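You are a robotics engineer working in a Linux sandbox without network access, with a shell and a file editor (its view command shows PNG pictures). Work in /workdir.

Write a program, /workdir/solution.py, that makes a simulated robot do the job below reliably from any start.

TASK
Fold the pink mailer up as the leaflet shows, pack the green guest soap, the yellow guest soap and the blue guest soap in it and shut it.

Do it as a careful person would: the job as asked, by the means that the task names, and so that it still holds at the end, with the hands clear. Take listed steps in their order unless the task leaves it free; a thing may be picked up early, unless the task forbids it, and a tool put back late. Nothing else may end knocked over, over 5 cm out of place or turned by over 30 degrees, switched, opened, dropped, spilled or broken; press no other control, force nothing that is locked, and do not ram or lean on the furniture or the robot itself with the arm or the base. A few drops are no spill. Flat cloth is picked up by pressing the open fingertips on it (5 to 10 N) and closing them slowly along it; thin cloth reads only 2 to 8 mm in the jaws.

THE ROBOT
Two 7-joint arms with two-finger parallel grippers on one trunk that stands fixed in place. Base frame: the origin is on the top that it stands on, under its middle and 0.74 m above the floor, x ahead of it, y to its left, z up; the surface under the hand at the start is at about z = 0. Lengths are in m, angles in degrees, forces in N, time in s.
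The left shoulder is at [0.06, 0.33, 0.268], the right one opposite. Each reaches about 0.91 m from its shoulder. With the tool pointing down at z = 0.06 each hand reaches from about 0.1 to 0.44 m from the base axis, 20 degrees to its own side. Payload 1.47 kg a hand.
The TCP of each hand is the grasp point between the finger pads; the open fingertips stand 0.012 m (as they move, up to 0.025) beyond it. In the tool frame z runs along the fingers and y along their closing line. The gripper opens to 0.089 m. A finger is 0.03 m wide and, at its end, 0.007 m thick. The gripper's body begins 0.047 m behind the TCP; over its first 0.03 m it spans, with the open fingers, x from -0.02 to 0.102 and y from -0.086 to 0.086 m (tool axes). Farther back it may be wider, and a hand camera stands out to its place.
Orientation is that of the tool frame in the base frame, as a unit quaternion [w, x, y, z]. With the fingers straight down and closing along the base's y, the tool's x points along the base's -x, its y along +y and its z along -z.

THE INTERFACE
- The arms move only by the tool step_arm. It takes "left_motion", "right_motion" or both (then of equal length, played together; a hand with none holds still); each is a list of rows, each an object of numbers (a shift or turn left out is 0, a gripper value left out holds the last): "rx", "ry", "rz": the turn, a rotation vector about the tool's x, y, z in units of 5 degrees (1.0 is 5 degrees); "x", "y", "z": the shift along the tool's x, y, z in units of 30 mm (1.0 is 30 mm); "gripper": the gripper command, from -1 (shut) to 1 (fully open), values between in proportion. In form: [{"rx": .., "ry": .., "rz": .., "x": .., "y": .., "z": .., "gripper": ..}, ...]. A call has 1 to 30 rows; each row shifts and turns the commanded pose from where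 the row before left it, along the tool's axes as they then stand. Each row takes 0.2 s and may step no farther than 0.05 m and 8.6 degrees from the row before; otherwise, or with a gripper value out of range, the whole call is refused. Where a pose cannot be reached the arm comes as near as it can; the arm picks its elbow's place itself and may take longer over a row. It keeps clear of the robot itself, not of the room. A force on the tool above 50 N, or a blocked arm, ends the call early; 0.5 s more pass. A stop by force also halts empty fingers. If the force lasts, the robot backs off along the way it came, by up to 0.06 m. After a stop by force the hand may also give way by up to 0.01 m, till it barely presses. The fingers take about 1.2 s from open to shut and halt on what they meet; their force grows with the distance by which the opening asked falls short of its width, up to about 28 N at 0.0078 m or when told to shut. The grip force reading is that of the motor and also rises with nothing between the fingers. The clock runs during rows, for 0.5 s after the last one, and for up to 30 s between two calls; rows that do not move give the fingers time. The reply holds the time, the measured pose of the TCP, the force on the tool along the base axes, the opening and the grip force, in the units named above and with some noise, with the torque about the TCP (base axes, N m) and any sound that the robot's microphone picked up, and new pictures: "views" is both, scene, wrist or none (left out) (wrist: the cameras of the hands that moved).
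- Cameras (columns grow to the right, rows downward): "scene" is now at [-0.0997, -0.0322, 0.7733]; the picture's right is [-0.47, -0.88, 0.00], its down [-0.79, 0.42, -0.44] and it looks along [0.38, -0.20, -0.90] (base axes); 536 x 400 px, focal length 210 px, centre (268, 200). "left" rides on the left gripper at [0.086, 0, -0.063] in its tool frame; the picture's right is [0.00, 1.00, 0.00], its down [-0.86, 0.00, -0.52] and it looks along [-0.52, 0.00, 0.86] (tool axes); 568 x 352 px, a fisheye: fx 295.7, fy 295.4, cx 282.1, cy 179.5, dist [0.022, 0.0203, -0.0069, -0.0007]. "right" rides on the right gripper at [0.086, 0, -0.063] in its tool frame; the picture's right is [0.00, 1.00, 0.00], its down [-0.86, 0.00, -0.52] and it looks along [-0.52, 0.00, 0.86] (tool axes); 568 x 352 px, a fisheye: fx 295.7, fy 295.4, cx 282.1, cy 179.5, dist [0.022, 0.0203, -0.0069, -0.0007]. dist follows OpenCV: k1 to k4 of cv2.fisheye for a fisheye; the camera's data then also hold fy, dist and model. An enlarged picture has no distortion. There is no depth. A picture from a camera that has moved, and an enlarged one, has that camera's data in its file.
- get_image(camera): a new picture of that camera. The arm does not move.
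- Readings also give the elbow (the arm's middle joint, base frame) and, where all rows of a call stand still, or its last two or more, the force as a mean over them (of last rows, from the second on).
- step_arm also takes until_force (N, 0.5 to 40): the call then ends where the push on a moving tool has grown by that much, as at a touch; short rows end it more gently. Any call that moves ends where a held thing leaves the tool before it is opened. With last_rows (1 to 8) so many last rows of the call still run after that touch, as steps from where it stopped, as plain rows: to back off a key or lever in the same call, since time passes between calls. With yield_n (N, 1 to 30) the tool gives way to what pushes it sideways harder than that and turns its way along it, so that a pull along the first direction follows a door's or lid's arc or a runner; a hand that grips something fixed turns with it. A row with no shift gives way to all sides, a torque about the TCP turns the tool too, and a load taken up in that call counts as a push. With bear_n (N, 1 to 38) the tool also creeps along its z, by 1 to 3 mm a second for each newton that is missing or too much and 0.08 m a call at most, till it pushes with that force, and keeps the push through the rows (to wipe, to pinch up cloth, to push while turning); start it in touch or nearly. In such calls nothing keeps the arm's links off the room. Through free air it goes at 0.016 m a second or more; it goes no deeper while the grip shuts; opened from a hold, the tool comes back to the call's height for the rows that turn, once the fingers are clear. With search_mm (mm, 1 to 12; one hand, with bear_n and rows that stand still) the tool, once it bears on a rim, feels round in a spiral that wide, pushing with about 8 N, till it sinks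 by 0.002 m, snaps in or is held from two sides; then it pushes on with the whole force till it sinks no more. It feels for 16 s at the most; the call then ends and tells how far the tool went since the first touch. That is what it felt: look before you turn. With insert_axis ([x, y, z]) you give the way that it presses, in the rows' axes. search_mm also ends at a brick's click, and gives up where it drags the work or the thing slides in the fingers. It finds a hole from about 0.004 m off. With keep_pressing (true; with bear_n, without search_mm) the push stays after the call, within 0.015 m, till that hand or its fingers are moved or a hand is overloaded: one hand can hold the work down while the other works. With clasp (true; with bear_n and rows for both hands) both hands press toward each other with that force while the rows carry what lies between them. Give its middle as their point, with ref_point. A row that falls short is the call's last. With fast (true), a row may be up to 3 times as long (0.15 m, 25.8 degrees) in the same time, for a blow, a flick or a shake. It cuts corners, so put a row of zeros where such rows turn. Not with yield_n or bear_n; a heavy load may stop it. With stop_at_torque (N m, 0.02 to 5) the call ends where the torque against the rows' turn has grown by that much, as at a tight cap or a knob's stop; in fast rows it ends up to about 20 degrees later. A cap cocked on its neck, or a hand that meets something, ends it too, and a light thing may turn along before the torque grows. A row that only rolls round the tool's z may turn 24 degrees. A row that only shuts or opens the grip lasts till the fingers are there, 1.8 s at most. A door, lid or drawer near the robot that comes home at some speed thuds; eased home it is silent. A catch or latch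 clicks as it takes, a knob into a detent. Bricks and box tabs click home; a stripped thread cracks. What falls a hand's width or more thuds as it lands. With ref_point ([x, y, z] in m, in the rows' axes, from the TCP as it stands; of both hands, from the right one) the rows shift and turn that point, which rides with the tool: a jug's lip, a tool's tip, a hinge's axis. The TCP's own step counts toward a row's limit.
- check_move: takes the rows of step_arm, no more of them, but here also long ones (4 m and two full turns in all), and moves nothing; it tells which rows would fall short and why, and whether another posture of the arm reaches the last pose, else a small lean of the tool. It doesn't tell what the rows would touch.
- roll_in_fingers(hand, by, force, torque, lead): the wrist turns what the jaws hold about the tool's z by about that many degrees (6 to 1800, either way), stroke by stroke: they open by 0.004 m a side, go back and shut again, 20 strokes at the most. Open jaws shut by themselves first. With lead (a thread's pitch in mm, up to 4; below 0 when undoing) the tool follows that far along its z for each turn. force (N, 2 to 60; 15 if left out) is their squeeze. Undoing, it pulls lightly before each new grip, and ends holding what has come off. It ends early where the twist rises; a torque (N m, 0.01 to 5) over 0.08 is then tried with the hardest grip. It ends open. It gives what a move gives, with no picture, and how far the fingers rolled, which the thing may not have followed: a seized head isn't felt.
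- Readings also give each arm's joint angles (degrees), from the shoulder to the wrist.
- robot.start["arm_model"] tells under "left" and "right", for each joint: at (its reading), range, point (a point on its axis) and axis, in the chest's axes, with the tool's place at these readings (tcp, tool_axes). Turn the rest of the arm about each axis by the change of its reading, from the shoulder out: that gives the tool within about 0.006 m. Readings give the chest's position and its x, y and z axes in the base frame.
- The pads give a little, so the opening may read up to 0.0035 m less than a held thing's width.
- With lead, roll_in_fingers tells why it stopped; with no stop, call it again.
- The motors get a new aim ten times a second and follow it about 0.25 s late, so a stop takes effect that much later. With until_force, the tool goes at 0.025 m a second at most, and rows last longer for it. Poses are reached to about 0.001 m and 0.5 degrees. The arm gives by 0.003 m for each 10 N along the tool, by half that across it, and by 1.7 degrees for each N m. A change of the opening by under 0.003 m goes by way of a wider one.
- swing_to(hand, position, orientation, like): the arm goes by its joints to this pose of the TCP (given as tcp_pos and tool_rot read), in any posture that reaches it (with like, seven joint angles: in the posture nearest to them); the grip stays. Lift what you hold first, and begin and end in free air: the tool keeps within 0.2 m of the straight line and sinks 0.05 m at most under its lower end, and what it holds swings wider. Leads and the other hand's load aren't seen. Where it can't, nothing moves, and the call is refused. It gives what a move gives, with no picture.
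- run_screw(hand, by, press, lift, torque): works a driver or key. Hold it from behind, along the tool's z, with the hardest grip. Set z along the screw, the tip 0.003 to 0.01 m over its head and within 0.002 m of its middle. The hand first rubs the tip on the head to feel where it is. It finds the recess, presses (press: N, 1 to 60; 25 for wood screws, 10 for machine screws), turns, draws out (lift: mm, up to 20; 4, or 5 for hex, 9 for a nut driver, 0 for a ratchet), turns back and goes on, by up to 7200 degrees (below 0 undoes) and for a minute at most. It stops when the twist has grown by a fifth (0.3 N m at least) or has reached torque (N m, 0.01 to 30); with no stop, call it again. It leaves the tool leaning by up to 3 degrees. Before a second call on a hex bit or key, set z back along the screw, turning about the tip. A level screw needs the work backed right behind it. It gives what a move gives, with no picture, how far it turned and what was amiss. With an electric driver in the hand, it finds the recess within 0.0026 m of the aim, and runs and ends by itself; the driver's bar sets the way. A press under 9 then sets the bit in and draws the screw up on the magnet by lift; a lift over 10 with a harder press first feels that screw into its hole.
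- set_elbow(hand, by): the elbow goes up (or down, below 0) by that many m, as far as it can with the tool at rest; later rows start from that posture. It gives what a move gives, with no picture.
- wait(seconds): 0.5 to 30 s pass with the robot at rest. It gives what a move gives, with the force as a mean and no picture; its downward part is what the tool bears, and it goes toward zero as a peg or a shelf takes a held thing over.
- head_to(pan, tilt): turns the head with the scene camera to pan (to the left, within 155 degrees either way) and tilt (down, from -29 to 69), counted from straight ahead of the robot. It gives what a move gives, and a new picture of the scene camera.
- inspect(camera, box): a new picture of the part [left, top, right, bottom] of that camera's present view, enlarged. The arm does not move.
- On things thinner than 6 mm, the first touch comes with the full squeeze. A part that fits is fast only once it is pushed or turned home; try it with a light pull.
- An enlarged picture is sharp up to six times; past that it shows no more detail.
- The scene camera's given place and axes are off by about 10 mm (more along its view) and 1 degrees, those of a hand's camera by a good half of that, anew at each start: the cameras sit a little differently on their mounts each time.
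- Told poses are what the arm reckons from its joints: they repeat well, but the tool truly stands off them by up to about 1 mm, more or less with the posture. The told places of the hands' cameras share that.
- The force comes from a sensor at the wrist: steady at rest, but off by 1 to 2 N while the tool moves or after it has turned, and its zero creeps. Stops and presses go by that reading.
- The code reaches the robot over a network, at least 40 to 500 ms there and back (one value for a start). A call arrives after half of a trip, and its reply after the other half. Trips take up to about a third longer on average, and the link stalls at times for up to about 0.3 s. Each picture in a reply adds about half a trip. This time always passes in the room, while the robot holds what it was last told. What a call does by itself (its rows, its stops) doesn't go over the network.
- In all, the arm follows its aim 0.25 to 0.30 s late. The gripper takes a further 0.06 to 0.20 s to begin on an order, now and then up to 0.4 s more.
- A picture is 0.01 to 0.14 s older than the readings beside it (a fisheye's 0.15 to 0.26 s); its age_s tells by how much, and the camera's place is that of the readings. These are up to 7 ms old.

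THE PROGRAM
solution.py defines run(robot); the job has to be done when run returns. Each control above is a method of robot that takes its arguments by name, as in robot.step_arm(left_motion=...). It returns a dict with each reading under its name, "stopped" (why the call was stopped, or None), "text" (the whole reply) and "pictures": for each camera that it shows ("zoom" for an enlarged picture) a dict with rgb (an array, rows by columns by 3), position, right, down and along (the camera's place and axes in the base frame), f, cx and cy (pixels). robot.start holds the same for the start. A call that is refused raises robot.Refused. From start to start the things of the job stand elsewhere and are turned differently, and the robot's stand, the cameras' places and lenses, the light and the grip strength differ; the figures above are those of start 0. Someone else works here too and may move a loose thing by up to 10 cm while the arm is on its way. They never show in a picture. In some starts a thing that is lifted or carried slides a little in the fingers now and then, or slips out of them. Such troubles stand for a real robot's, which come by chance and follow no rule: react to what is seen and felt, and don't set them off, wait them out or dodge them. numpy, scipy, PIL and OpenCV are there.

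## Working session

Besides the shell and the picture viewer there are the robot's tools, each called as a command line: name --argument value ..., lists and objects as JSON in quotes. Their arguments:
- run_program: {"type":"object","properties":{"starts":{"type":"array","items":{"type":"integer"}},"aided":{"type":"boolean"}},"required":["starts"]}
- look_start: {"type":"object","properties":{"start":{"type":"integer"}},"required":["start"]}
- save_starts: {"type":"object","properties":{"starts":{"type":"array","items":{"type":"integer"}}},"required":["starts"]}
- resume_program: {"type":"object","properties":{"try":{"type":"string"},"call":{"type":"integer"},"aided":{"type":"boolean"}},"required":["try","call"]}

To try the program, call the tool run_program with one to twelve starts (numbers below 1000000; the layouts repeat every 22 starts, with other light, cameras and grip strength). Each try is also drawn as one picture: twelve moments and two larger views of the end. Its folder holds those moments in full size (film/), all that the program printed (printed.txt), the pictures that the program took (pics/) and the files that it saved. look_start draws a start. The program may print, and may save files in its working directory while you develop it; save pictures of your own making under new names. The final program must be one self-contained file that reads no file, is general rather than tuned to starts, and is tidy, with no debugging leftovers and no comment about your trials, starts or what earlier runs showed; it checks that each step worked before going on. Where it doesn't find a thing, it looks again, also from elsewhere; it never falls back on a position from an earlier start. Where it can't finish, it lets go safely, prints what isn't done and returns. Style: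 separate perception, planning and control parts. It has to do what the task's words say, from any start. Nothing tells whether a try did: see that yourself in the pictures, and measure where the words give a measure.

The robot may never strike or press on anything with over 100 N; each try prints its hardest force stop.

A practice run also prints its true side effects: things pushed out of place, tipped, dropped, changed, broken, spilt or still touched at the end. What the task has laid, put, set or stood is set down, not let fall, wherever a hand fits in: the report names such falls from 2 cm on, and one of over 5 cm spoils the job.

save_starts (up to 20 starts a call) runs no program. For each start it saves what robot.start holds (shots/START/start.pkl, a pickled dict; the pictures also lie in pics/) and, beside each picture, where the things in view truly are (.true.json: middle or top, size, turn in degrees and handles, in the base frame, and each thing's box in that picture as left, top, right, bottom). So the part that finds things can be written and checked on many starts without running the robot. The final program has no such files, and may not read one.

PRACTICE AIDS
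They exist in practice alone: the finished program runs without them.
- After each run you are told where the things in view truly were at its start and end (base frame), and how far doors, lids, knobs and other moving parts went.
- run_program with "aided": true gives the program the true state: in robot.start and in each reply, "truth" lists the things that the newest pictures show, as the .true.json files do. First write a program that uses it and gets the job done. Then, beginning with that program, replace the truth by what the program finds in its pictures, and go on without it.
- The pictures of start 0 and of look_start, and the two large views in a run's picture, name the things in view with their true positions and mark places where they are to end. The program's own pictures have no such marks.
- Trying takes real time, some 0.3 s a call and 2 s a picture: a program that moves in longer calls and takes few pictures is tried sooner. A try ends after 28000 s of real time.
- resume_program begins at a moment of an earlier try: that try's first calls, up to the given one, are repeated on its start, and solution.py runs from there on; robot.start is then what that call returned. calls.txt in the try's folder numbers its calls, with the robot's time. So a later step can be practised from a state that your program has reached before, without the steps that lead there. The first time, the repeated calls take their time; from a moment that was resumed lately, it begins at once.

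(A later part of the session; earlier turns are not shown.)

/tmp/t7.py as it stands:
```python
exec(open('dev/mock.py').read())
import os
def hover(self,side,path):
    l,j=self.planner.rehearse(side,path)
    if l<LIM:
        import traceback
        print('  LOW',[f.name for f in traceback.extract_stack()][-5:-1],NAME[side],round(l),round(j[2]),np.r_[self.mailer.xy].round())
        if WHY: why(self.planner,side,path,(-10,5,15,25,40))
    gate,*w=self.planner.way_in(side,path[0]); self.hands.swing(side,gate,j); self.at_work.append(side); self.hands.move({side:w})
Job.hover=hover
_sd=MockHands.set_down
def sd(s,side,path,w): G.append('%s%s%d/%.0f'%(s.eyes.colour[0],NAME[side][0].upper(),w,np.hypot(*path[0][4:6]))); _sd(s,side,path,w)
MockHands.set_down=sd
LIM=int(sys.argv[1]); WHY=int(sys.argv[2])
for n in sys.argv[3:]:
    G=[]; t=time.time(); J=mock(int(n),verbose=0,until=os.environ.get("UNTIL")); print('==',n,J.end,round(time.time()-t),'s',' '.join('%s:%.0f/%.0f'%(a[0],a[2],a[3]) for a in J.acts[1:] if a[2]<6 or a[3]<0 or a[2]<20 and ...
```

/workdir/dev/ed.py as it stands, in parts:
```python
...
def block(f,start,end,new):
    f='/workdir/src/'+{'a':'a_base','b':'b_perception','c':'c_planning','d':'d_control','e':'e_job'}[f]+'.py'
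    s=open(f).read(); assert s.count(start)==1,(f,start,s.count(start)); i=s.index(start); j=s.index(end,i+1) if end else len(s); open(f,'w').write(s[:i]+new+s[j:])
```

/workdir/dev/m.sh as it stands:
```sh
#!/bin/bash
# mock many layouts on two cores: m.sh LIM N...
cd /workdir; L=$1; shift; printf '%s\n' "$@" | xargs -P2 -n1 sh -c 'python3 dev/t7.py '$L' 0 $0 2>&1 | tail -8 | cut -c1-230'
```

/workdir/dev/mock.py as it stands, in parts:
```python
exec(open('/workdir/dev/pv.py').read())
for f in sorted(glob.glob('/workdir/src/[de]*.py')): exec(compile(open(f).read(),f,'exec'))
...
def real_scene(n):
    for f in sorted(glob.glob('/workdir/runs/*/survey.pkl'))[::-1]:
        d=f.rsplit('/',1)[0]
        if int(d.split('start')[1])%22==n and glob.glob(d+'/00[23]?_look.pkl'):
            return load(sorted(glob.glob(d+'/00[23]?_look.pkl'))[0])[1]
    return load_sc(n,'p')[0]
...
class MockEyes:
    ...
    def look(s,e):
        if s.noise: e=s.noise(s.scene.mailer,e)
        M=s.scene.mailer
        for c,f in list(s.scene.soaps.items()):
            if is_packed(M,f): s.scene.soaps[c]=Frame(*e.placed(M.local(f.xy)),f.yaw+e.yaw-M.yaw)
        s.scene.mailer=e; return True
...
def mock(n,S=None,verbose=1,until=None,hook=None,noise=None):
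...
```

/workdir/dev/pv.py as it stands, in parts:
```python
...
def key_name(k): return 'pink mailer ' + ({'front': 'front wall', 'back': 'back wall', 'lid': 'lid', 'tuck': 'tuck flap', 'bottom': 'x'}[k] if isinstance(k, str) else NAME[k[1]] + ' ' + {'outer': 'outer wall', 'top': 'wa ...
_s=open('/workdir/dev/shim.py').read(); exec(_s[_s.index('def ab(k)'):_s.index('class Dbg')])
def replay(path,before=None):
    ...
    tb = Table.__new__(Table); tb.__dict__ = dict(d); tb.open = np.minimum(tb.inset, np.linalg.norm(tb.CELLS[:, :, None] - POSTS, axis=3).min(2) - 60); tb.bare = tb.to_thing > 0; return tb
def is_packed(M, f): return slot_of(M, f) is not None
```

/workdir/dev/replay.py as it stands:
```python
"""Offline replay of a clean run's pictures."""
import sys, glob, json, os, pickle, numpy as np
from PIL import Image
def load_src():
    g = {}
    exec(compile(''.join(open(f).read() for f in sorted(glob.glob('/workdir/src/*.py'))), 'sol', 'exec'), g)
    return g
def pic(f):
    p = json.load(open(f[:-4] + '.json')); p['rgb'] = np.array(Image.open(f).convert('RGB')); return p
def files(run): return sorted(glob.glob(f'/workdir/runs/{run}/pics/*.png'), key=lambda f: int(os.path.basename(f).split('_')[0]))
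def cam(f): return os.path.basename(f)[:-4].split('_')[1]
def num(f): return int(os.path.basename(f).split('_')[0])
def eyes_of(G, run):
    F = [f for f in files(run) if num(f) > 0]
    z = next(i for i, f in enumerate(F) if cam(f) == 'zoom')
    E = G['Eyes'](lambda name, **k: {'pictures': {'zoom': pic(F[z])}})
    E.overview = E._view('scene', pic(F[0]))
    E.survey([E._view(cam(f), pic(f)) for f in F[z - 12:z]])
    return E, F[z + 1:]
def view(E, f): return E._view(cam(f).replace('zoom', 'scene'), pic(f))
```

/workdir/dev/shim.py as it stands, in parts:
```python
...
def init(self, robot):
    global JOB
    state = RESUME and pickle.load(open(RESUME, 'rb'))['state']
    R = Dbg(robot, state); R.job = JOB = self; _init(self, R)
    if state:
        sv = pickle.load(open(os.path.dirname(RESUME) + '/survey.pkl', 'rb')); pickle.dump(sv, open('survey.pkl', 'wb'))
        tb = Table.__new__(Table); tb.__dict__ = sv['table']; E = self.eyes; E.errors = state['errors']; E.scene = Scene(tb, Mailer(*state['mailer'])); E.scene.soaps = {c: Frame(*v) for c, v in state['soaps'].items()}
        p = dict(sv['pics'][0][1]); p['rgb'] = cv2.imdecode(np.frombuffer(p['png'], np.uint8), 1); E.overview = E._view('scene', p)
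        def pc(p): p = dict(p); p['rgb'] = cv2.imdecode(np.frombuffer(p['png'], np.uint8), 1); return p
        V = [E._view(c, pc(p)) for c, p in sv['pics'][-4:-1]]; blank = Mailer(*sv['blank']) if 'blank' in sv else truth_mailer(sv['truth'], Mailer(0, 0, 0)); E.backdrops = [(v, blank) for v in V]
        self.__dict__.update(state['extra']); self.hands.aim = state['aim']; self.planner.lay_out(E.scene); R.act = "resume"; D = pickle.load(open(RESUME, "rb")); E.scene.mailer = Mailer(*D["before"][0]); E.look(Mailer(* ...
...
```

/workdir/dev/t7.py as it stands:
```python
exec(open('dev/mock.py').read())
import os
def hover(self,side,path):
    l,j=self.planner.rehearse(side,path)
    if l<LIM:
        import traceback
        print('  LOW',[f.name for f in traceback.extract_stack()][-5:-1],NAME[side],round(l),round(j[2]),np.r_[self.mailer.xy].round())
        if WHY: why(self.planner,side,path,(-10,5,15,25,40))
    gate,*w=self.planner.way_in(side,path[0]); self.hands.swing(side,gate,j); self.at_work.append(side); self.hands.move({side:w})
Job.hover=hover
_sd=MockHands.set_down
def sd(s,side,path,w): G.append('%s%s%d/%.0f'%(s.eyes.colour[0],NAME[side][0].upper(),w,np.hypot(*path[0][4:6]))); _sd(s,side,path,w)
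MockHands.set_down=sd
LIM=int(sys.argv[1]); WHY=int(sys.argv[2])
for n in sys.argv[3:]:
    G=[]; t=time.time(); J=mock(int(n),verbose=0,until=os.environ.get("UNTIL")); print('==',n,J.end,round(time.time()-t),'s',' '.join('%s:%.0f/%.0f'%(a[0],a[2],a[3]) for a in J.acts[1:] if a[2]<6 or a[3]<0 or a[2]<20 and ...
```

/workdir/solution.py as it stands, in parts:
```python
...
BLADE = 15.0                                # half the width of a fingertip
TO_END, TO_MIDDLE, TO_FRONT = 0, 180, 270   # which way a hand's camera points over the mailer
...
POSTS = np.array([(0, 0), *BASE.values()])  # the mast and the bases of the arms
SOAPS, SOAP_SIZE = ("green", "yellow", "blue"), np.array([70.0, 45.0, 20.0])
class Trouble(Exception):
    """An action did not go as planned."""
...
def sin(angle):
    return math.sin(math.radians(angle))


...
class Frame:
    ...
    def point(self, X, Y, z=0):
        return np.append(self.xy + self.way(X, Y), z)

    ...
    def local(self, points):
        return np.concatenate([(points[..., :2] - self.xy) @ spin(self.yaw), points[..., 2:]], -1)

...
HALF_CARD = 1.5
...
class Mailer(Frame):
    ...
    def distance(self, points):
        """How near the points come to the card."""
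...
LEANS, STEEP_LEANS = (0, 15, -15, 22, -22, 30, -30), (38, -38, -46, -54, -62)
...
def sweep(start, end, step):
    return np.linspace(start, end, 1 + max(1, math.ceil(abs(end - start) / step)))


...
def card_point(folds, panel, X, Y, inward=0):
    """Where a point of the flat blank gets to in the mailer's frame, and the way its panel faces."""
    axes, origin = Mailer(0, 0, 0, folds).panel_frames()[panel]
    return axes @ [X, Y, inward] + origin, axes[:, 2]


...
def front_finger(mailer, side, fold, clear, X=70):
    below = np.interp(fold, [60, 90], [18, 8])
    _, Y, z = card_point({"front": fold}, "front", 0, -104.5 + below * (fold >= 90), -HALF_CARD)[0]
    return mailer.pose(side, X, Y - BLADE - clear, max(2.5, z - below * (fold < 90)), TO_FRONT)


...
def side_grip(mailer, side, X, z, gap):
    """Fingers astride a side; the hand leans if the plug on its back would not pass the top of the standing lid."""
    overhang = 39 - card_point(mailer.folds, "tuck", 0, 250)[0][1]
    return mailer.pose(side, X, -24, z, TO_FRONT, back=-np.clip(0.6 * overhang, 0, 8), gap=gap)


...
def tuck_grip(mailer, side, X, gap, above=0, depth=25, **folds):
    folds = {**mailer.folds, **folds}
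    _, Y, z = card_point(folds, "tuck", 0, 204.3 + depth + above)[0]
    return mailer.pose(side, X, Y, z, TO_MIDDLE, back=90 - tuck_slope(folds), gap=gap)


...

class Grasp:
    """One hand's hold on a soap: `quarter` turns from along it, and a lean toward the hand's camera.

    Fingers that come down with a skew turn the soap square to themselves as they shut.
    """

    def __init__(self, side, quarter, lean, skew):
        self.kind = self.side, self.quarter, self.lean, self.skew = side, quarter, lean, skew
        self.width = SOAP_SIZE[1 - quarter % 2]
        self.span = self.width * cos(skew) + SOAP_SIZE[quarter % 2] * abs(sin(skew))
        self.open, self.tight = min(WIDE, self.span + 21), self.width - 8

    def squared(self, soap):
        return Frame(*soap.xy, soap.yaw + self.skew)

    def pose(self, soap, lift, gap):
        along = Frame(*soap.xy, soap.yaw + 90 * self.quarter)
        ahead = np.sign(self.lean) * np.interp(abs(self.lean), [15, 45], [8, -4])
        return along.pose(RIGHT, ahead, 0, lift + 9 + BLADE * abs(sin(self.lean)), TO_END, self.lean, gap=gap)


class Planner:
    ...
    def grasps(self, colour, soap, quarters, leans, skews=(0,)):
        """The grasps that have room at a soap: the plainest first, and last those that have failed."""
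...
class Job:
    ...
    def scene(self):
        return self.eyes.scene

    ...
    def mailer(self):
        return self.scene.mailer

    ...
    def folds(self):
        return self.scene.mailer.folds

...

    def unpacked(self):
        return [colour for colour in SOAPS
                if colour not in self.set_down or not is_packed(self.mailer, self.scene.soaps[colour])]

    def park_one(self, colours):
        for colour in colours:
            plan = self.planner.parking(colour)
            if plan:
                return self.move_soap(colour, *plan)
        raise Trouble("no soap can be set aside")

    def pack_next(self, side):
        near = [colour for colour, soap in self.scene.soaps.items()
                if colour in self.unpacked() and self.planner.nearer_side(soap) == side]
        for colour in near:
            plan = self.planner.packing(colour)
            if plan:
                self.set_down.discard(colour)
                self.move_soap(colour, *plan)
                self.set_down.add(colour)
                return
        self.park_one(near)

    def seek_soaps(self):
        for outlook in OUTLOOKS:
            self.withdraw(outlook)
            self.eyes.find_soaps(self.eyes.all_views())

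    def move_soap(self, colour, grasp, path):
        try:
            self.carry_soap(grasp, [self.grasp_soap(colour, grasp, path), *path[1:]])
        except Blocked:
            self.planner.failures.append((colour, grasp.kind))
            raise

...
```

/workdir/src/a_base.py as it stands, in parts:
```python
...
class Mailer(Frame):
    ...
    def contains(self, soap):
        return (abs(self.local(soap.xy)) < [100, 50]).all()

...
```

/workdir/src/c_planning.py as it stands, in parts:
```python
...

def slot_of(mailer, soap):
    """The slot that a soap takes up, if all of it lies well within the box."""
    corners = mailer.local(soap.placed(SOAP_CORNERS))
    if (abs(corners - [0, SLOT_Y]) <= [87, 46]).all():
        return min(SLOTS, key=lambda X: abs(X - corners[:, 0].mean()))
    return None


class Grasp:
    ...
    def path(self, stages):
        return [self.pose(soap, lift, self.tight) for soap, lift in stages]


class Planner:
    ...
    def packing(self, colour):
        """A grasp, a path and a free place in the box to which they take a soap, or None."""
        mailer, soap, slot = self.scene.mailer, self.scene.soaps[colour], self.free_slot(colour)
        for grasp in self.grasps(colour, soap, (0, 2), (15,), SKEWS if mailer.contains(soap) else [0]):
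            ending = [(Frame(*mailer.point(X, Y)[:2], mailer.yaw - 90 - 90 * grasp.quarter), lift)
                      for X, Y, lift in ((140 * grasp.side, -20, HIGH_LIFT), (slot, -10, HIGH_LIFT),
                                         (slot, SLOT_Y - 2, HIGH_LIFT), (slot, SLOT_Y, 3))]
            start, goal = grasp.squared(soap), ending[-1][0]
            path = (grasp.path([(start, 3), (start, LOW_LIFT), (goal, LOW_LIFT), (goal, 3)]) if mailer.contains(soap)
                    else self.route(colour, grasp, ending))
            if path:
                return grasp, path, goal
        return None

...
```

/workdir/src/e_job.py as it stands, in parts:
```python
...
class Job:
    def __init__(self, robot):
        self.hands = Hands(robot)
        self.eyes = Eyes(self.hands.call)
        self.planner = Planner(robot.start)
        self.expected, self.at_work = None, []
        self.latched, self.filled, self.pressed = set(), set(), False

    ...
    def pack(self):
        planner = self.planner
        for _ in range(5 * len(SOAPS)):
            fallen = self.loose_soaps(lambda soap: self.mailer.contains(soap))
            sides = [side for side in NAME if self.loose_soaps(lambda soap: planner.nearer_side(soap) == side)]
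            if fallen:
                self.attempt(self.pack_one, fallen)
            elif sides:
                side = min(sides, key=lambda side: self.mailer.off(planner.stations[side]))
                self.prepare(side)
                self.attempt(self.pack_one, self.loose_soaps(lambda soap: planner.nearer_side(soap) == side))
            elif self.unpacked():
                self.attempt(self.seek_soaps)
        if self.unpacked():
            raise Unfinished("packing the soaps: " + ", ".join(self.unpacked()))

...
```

```bash
cd /workdir && python3 - <<'EOF'
import sys, re; sys.path.insert(0,'dev'); from ed import *
sub('c', "SKEWS if mailer.contains(soap) else [0]", "SKEWS[:3] if mailer.contains(soap) else [0]")
block('c', "def slot_of(mailer, soap):", "class Grasp:", "")
sub('e', "self.latched, self.filled, self.pressed = set(), set(), False", "self.latched, self.filled, self.pressed = set(), [], False")
block('e', "    def unpacked(self):", "    def seek_soaps(self):", '''    def unpacked(self):
        packed = [colour for colour, soap in self.scene.soaps.items()
                  if any(np.linalg.norm(self.mailer.local(soap.xy) - place) < 13 for place in self.filled)]
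        return [colour for colour in SOAPS if colour not in packed]

    def loose_soaps(self, is_meant):
        return [colour for colour, soap in self.scene.soaps.items() if colour in self.unpacked() and is_meant(soap)]

    def park_one(self, colours):
        if not self.move_one(colours, [self.planner.parking]):
            raise Trouble("no soap can be set aside")

    def pack_one(self, colours):
        """A soap that has fallen into the box is set down anew too, unless the fingers have no room for that."""
        moved = self.move_one(colours, [self.planner.packing, self.planner.parking])
        soaps = map(self.scene.soaps.get, [moved] if moved else colours)
        self.filled += [self.mailer.local(soap.xy) for soap in soaps if self.mailer.contains(soap)]

    def move_one(self, colours, purposes):
        """Moves the first soap for which there is a plan, and tells which that was."""
        for purpose, colour in itertools.product(purposes, colours):
            plan = purpose(colour)
            if plan:
                self.move_soap(colour, *plan)
                return colour
        return None

''')
sub('e', "self.loose_soaps(lambda soap: self.mailer.contains(soap))", "self.loose_soaps(self.mailer.contains)")
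s = open('dev/pv.py').read().replace("return slot_of(M, f) is not None", "return M.contains(f)"); open('dev/pv.py', 'w').write(s)
s = open('dev/shim.py').read().replace("tb.__dict__ = sv['table']; E = self.eyes", "tb.__dict__ = sv['table']; tb.open = np.minimum(tb.inset, np.linalg.norm(tb.CELLS[:, :, None] - POSTS, axis=3).min(2) - 60); tb.bare = tb.to_thing > 0; E = self.eyes"); open('dev/shim.py', 'w').write(s)
EOF
cat src/*.py > solution.py; python3 -m pyflakes solution.py; awk 'length>125' solution.py | wc -l; OMP_NUM_THREADS=1 timeout 570 dev/m.sh -5 $(seq 0 21) | cut -c1-150
```

```text
5
== 0 done 16 s  clasps 2 gL45/22 yL45/0 bR45/15 gL45/15 yL45/15 slowest 3
== 1 done 23 s  clasps 2 gL45/0 yL70/38 yL45/15 bR45/15 bR45/15 gL45/15 yL45/15 slowest 4
== 2 done 19 s  clasps 2 gL45/0 yL45/15 bR45/15 gL45/15 yL45/15 slowest 5
== 4 done 15 s  clasps 2 bR70/22 gL45/15 yL45/15 bR45/15 slowest 3
== 5 done 30 s  clasps 5 bL45/15 gR45/15 yR45/15 bL45/15 slowest 9
== 3 done 65 s  clasps 5 gR45/30 yL70/15 yL45/15 bL70/15 bL45/15 gR45/15 slowest 33
== 6 done 23 s  clasps 2 gL45/15 bR45/0 gL45/15 yL45/15 bR45/15 slowest 2
== 7 done 35 s  clasps 4 bL70/46 bL45/15 gR45/15 yR45/15 bL45/15 slowest 5
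== 8 done 23 s  clasps 2 gL45/0 yL70/15 bR45/15 gL45/15 yL45/15 bR45/15 slowest 6
== 9 done 22 s  clasps 2 bR45/0 gL45/15 yL45/15 bR45/15 slowest 3
== 10 done 31 s  clasps 2 gL45/0 yL45/22 bR45/15 gL45/15 yL45/15 slowest 6
== 11 done 37 s  clasps 2 gL45/0 yL70/30 bR70/15 bR45/15 gL45/15 yL45/15 slowest 12
  LOW ['fold_ears', 'hold_for_side', 'hold_down', 'reach'] right -5 29 [275.  90.]
== 12 done 30 s stand_lid:82/-4 fold_ears:10/-6 clasps 3 bR70/0 gL45/15 yL45/15 bR45/15 slowest 5
== 14 done 21 s clasp:117/-0 clasps 4 bL45/22 gR45/15 yR45/15 bL45/15 slowest 3
== 13 done 30 s  clasps 2 gL70/15 yL45/0 bR45/15 gL45/15 yL45/15 slowest 6
== 15 done 27 s  clasps 3 gL45/0 yL45/22 bR45/15 gL45/15 yL45/15 slowest 5
== 17 done 17 s  clasps 2 gL45/0 yL45/15 bR45/0 bR45/15 gL45/15 yL45/15 slowest 2
== 16 done 48 s  clasps 2 gL45/0 yL45/22 bR45/15 bR45/15 gL45/15 yL45/15 slowest 17
    ~~~~~~~~^^^^^^^^^^^^^^^^^^^^
  File "/workdir/src/e_job.py", line 13, in succeeds
    action(*arguments)
    ~~~~~~^^^^^^^^^^^^
  File "/workdir/src/e_job.py", line 382, in seek_soaps
    self.eyes.find_soaps(self.eyes.all_views())
    ^^^^^^^^^^^^^^^^^^^^
AttributeError: 'MockEyes' object has no attribute 'find_soaps'
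== 19 done 19 s  clasps 4 gR45/15 yR45/15 bL45/15 slowest 1
== 20 done 18 s  clasps 2 bR45/0 gL45/15 yL45/15 bR45/15 slowest 3
== 21 done 29 s  clasps 2 gL45/15 bR45/0 gL45/15 yL45/15 bR45/15 slowest 12
python3.13: No module named pyflakes
```

```bash
cd /workdir && grep -v "soap\|held thing\|folded, packed" runs/10[67]_*/printed.txt | cut -c6-260; grep -i "soap" runs/106_start5[01]/printed.txt | head -3; python3 - <<'EOF'
exec(open('dev/pv.py').read())
print(list(real_scene(18).soaps))
EOF
sed -n '/^def tuck_in/,/^class Grasp/p' src/c_planning.py; awk 'length>125 {print FILENAME": "length}' src/*.py
```

```text
106_start50/printed.txt:fold lid: stopped in row 24 (right hand): the force on the tool passed its limit at 50 N (the readings are from after the stop); the commanded pose is now the measured one
106_start50/printed.txt:press lid: stopped in row 6 (left hand): the force on the tool passed its limit at 50 N (the readings are from after the stop); the commanded pose is now the measured one
106_start51/printed.txt:press lid: stopped in row 20 (left hand): the force on the tool passed its limit at 50 N (the readings are from after the stop); the commanded pose is now the measured one
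107_start57/printed.txt:press lid: stopped in row 18 (left hand): the force on the tool passed its limit at 50 N (the readings are from after the stop); the commanded pose is now the measured one
107_start60/printed.txt:press lid: stopped in row 6 (right hand): the force on the tool passed its limit at 50 N (the readings are from after the stop); the commanded pose is now the measured one
runs/106_start51/printed.txt:pack next: the green soap is no longer where it was
def tuck_in(mailer, side):
    """Astride the tuck's crease, the front finger curls the tuck under; the back one then brings the lid down."""
    def fingers(slope, tuck, depth):
        folds = {**mailer.folds, "lid": slope - mailer.folds["back"], "tuck": tuck}
        _, Y, z = card_point(folds, "tuck", 0, 204.3 + depth, -HALF_CARD)[0]
        return mailer.pose(side, -10, Y, z, TO_END, back=-15, gap=45, at=(0, 22.5, 0))

    path = [fingers(*stage) for stage in through((lid_slope(mailer.folds), mailer.folds["tuck"], 32), (146, 70, 32),
                                                 (147, 127, 32), (155, 131, 28), (167, 114, 19))]
    return [shifted(path[0], z=10)] + path + [shifted(path[-1], mailer.way(0, Y), z)
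                                              for Y, z in through((0, 0), (-18, -2), (-19, -16))]


def lower_lid(mailer, side, slope):
    """Comes down on the lid and turns it to that slope."""
    def finger(lid, clear=0):
        _, Y, z = card_point({**mailer.folds, "lid": lid}, "lid", 0, 192.5, -HALF_CARD - clear)[0]
        return mailer.pose(side, -25, Y, z, TO_FRONT, at=(BLADE, 0, 0))

    return [finger(mailer.folds["lid"], 10), *map(finger, sweep(mailer.folds["lid"], slope - mailer.folds["back"], 2.5))]


class Grasp:
src/c_planning.py: 126
src/c_planning.py: 127
src/c_planning.py: 126
src/c_planning.py: 126
src/e_job.py: 126
Traceback (most recent call last):
  File "<stdin>", line 2, in <module>
NameError: name 'real_scene' is not defined
```

```bash
cd /workdir && sed -n '/def touch/,/def pinch/p' src/d_control.py; ls runs/098_start4 | grep -v pkl | tr '\n' ' '; for r in 097_start6 097_start7 097_start13 098_start16 097_start16 098_start4; do [ -f runs/$r/log.txt ] && awk '/ACT.*press_lid/{f=1} f' runs/$r/log.txt | sed -n 8,11p | cut -c1-200; done
```

```text
    def touch(self, poses):
        """Lands the fingertips gently on the table; gives the height at which each came to rest."""
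        self.move({side: [shifted(pose, z=z) for z in (6, 4, 3, *np.arange(2.4, -2.1, -0.4))]
                   for side, pose in poses.items()})
        return {side: self.measured(side)[2] for side in poses}

    def press(self, side, force, brace=(0, 0)):
        """Presses on flat card below the hand, with no sideways load but `brace`."""
        pose, zero = self.aim[side], self.force(side)
        self.move({side: [at_height(pose, z) for z in (8, 6, 5, *np.arange(4.4, 1.9, -0.4), 1, -0.5, -2)]})
        felt = self.force(side) - zero
        more = force / max(felt[2], 8)
        self.move({side: shifted(at_height(pose, max(-14, 2.3 - 4.3 * more)), (felt[:2] * more + brace) / 2.3)}, 2)
        felt = self.force(side) - zero
        deeper = max(-14.5 - self.aim[side][2], min(0, felt[2] - force) / 3)
        self.move({side: shifted(self.aim[side], (felt[:2] + brace) / 3.5, deeper)}, 2)

    def bear(self, side, way, force):
        """Lands 5 mm before an edge and pushes on it with that force; gives the depth of the push."""
        pose, zero = self.aim[side], self.force(side)[:2] @ way
        start, depth = at_height(pose, self.touch({side: at_height(pose, 0)})[side] - 0.6), force / 2.2
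        for _ in range(4):
            self.move({side: [at_height(self.aim[side], start[2]), shifted(start, way * (5 + depth))]}, 2)
            lacking = force - (zero - self.force(side)[:2] @ way)
            if lacking < 0.8:
                return depth
            depth += min(3, lacking / 1.5)
        raise Trouble("the card's edge was not felt")

    def pinch(self, side, thickest):
calls.txt film film.png joints.txt log.txt pics printed.txt solution.py 
```

```bash
cd /workdir && awk '/ACT.*press_lid/{f=1} f' runs/098_start4/log.txt | head -12 | cut -c1-220; python3 - <<'EOF'
import glob, re
for f in sorted(glob.glob('runs/09[78]_*/log.txt')):
    act = None; o = {}
    for l in open(f):
        if l.startswith('ACT'): act = l.split()[2]
        if act in ('bend_tuck', 'fold_tuck', 'fold_lid', 'tuck_in', 'press_lid'):
            for m in re.findall(r'F\[([^\]]*)\]', l):
                v = [float(x) for x in m.replace(',', ' ').split()]; n = sum(x * x for x in v) ** .5
                if n > o.get(act, (0,))[0]: o[act] = (n, v)
    if o: print(f[5:16], *['%s %.0f' % (k[:6], v[0]) for k, v in o.items()], list(o.values())[-1][1])
EOF
```

```text
097_start19 bend_t 31 fold_t 32 fold_l 30 tuck_i 32 press_ 33 [-9.0, -4.0, 32.0]
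097_start20 bend_t 33 fold_t 30 fold_l 33 tuck_i 32 press_ 29 [8.0, -5.0, 27.0]
097_start21 bend_t 33 fold_t 31 fold_l 32 tuck_i 32 press_ 33 [5.0, -7.0, 32.0]
097_start3/ bend_t 33 fold_t 31 fold_l 32 tuck_i 34 press_ 33 [9.0, -6.0, 31.0]
097_start5/ bend_t 35 fold_t 35 fold_l 36 tuck_i 32 press_ 33 [-10.0, -7.0, 31.0]
098_start12 bend_t 27 fold_t 25 fold_l 27 tuck_i 25 press_ 25 [6.0, -5.0, 24.0]
098_start13 bend_t 28 fold_t 32 fold_l 30 tuck_i 30 press_ 33 [-7.0, -10.0, 31.0]
098_start17 bend_t 28 fold_t 31 fold_l 35 tuck_i 33 press_ 33 [-12.0, -5.0, 30.0]
098_start2/ bend_t 32 fold_t 34 fold_l 30 tuck_i 32 press_ 29 [-4.0, -4.0, 28.0]
098_start25 bend_t 27 fold_t 32 fold_l 28 tuck_i 29 press_ 31 [11.0, -5.0, 29.0]
098_start36 bend_t 37 fold_t 36 fold_l 36 tuck_i 34 press_ 37 [-12.0, -7.0, 34.0]
098_start7/ bend_t 33 fold_t 31 fold_l 31 tuck_i 32 press_ 28 [-7.0, -5.0, 27.0]
```

```bash
cd /workdir && awk 'length>125 {print FILENAME": "$0}' src/*.py
```

```text
src/c_planning.py:     return [mailer.pose(side, 40, 51.5 + 184 * cos(stage), 184 * sin(stage), TO_FRONT, at=(sense * (BLADE + HALF_CARD), 0, 0))
src/c_planning.py:     return [front_finger(mailer, side, rest, 8, X)] + [front_finger(mailer, side, fold, -2, X) for fold in sweep(rest, top, 6)]
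src/c_planning.py:         _, Y, z = card_point({**mailer.folds, "lid": mailer.folds["lid"] + more, "tuck": tuck}, "tuck", 0, 250, -HALF_CARD)[0]
src/c_planning.py:         return self.scene.mailer.distance(spot.point(0, 0)[None]) > 45 and any(self.grasps(colour, spot, range(4), LEANS[:3]))
src/e_job.py:             return [side_grip(mailer, side, 99.7, 30 + above, gap) if self.latched else tuck_grip(mailer, side, 0, gap, above)
```

```bash
cd /workdir && awk 'length>125 {print FILENAME": "length}' src/*.py; python3 - <<'EOF'
import sys, re; sys.path.insert(0,'dev'); from ed import *
def maybe(k, a, b):
    import glob
    if a in open(glob.glob(f'src/{k}_*.py')[0]).read(): sub(k, a, b)
    else: print('already', a[:40])
maybe('c', """184 * sin(stage), TO_FRONT, at=(sense * (BLADE + HALF_CARD), 0, 0))
""", """184 * sin(stage), TO_FRONT,
                        at=(sense * (BLADE + HALF_CARD), 0, 0))
""")
maybe('c', """    return [front_finger(mailer, side, rest, 8, X)] + [front_finger(mailer, side, fold, -2, X) for fold in sweep(rest, top, 6)]
""", """    return [front_finger(mailer, side, rest, 8, X)] + [
        front_finger(mailer, side, fold, -2, X) for fold in sweep(rest, top, 6)]
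""")
maybe('c', """        _, Y, z = card_point({**mailer.folds, "lid": mailer.folds["lid"] + more, "tuck": tuck}, "tuck", 0, 250, -HALF_CARD)[0]
""", """        folds = {**mailer.folds, "lid": mailer.folds["lid"] + more, "tuck": tuck}
        _, Y, z = card_point(folds, "tuck", 0, 250, -HALF_CARD)[0]
""")
maybe('c', """        return self.scene.mailer.distance(spot.point(0, 0)[None]) > 45 and any(self.grasps(colour, spot, range(4), LEANS[:3]))
""", """        off_card = self.scene.mailer.distance(spot.point(0, 0)[None]) > 45
        return off_card and any(self.grasps(colour, spot, range(4), LEANS[:3]))
""")
maybe('e', """            return [side_grip(mailer, side, 99.7, 30 + above, gap) if self.latched else tuck_grip(mailer, side, 0, gap, above)
                    for mailer in mailers]
""", """            return [side_grip(mailer, side, 99.7, 30 + above, gap) if self.latched
                    else tuck_grip(mailer, side, 0, gap, above) for mailer in mailers]
""")
EOF
cat src/*.py > solution.py; python3 -c "import solution"; awk 'length>125' solution.py | wc -l; python3 - <<'EOF'
exec(open('dev/mock.py').read())
print(list(real_scene(18).soaps))
EOF
cat > /tmp/rp.py <<'EOF'
import sys; sys.path.insert(0, '/workdir/dev')
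from replay import *
G = load_src()
for run in sys.argv[1:]:
    E, F = eyes_of(G, run); S = E.scene
    print(run, S.mailer.xy.round(1), round(S.mailer.yaw, 1), {c[0]: np.r_[f.xy, f.yaw].round().astype(int).tolist() for c, f in S.soaps.items()}, [round(float(S.table.at(S.table.to_thing, f.xy))) for f in S.soaps.values()])
    i = next(i for i, f in enumerate(F) if cam(f) == 'zoom'); P = {cam(f): pic(f) for f in F[i - 3:i + 1]}
    E.call = lambda name, **k: {'pictures': P}
    print(E.look(S.mailer), S.mailer.xy.round(1), {c[0]: np.r_[f.xy, f.yaw].round().astype(int).tolist() for c, f in S.soaps.items()})
EOF
OMP_NUM_THREADS=1 python3 /tmp/rp.py 107_start56 107_start62; dev/m.sh -5 0 19
```

```text
src/c_planning.py: 126
src/c_planning.py: 127
src/c_planning.py: 126
src/c_planning.py: 126
src/e_job.py: 126
0
['green', 'blue']
107_start56 [156.  151.5] 301.4 {'g': [233, 557, 45], 'y': [132, 664, 79], 'b': [348, -20, 104]} [136, 233, 65]
True [156.1 151.3] {'g': [232, 555, 41], 'y': [132, 664, 79], 'b': [348, -20, 104]}
107_start62 [125.1  64.2] 276.7 {'g': [160, 512, 106], 'y': [51, 494, 44], 'b': [275, -237, 94]} [204, 313, 232]
True [125.1  64.2] {'g': [160, 510, 106], 'y': [51, 492, 43], 'b': [275, -236, 94]}
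== 19 done 14 s  clasps 4 gR45/15 yR45/15 bL45/15 slowest 1
== 0 done 25 s  clasps 2 gL45/22 yL45/0 bR45/15 gL45/15 yL45/15 slowest 4
```

```bash
cd /workdir && rm -rf keep/src_114 && cp -r src keep/src_114 && cmp solution.py <(cat src/*.py) && wc solution.py
```

```text
  2132  12769 108070 solution.py
```

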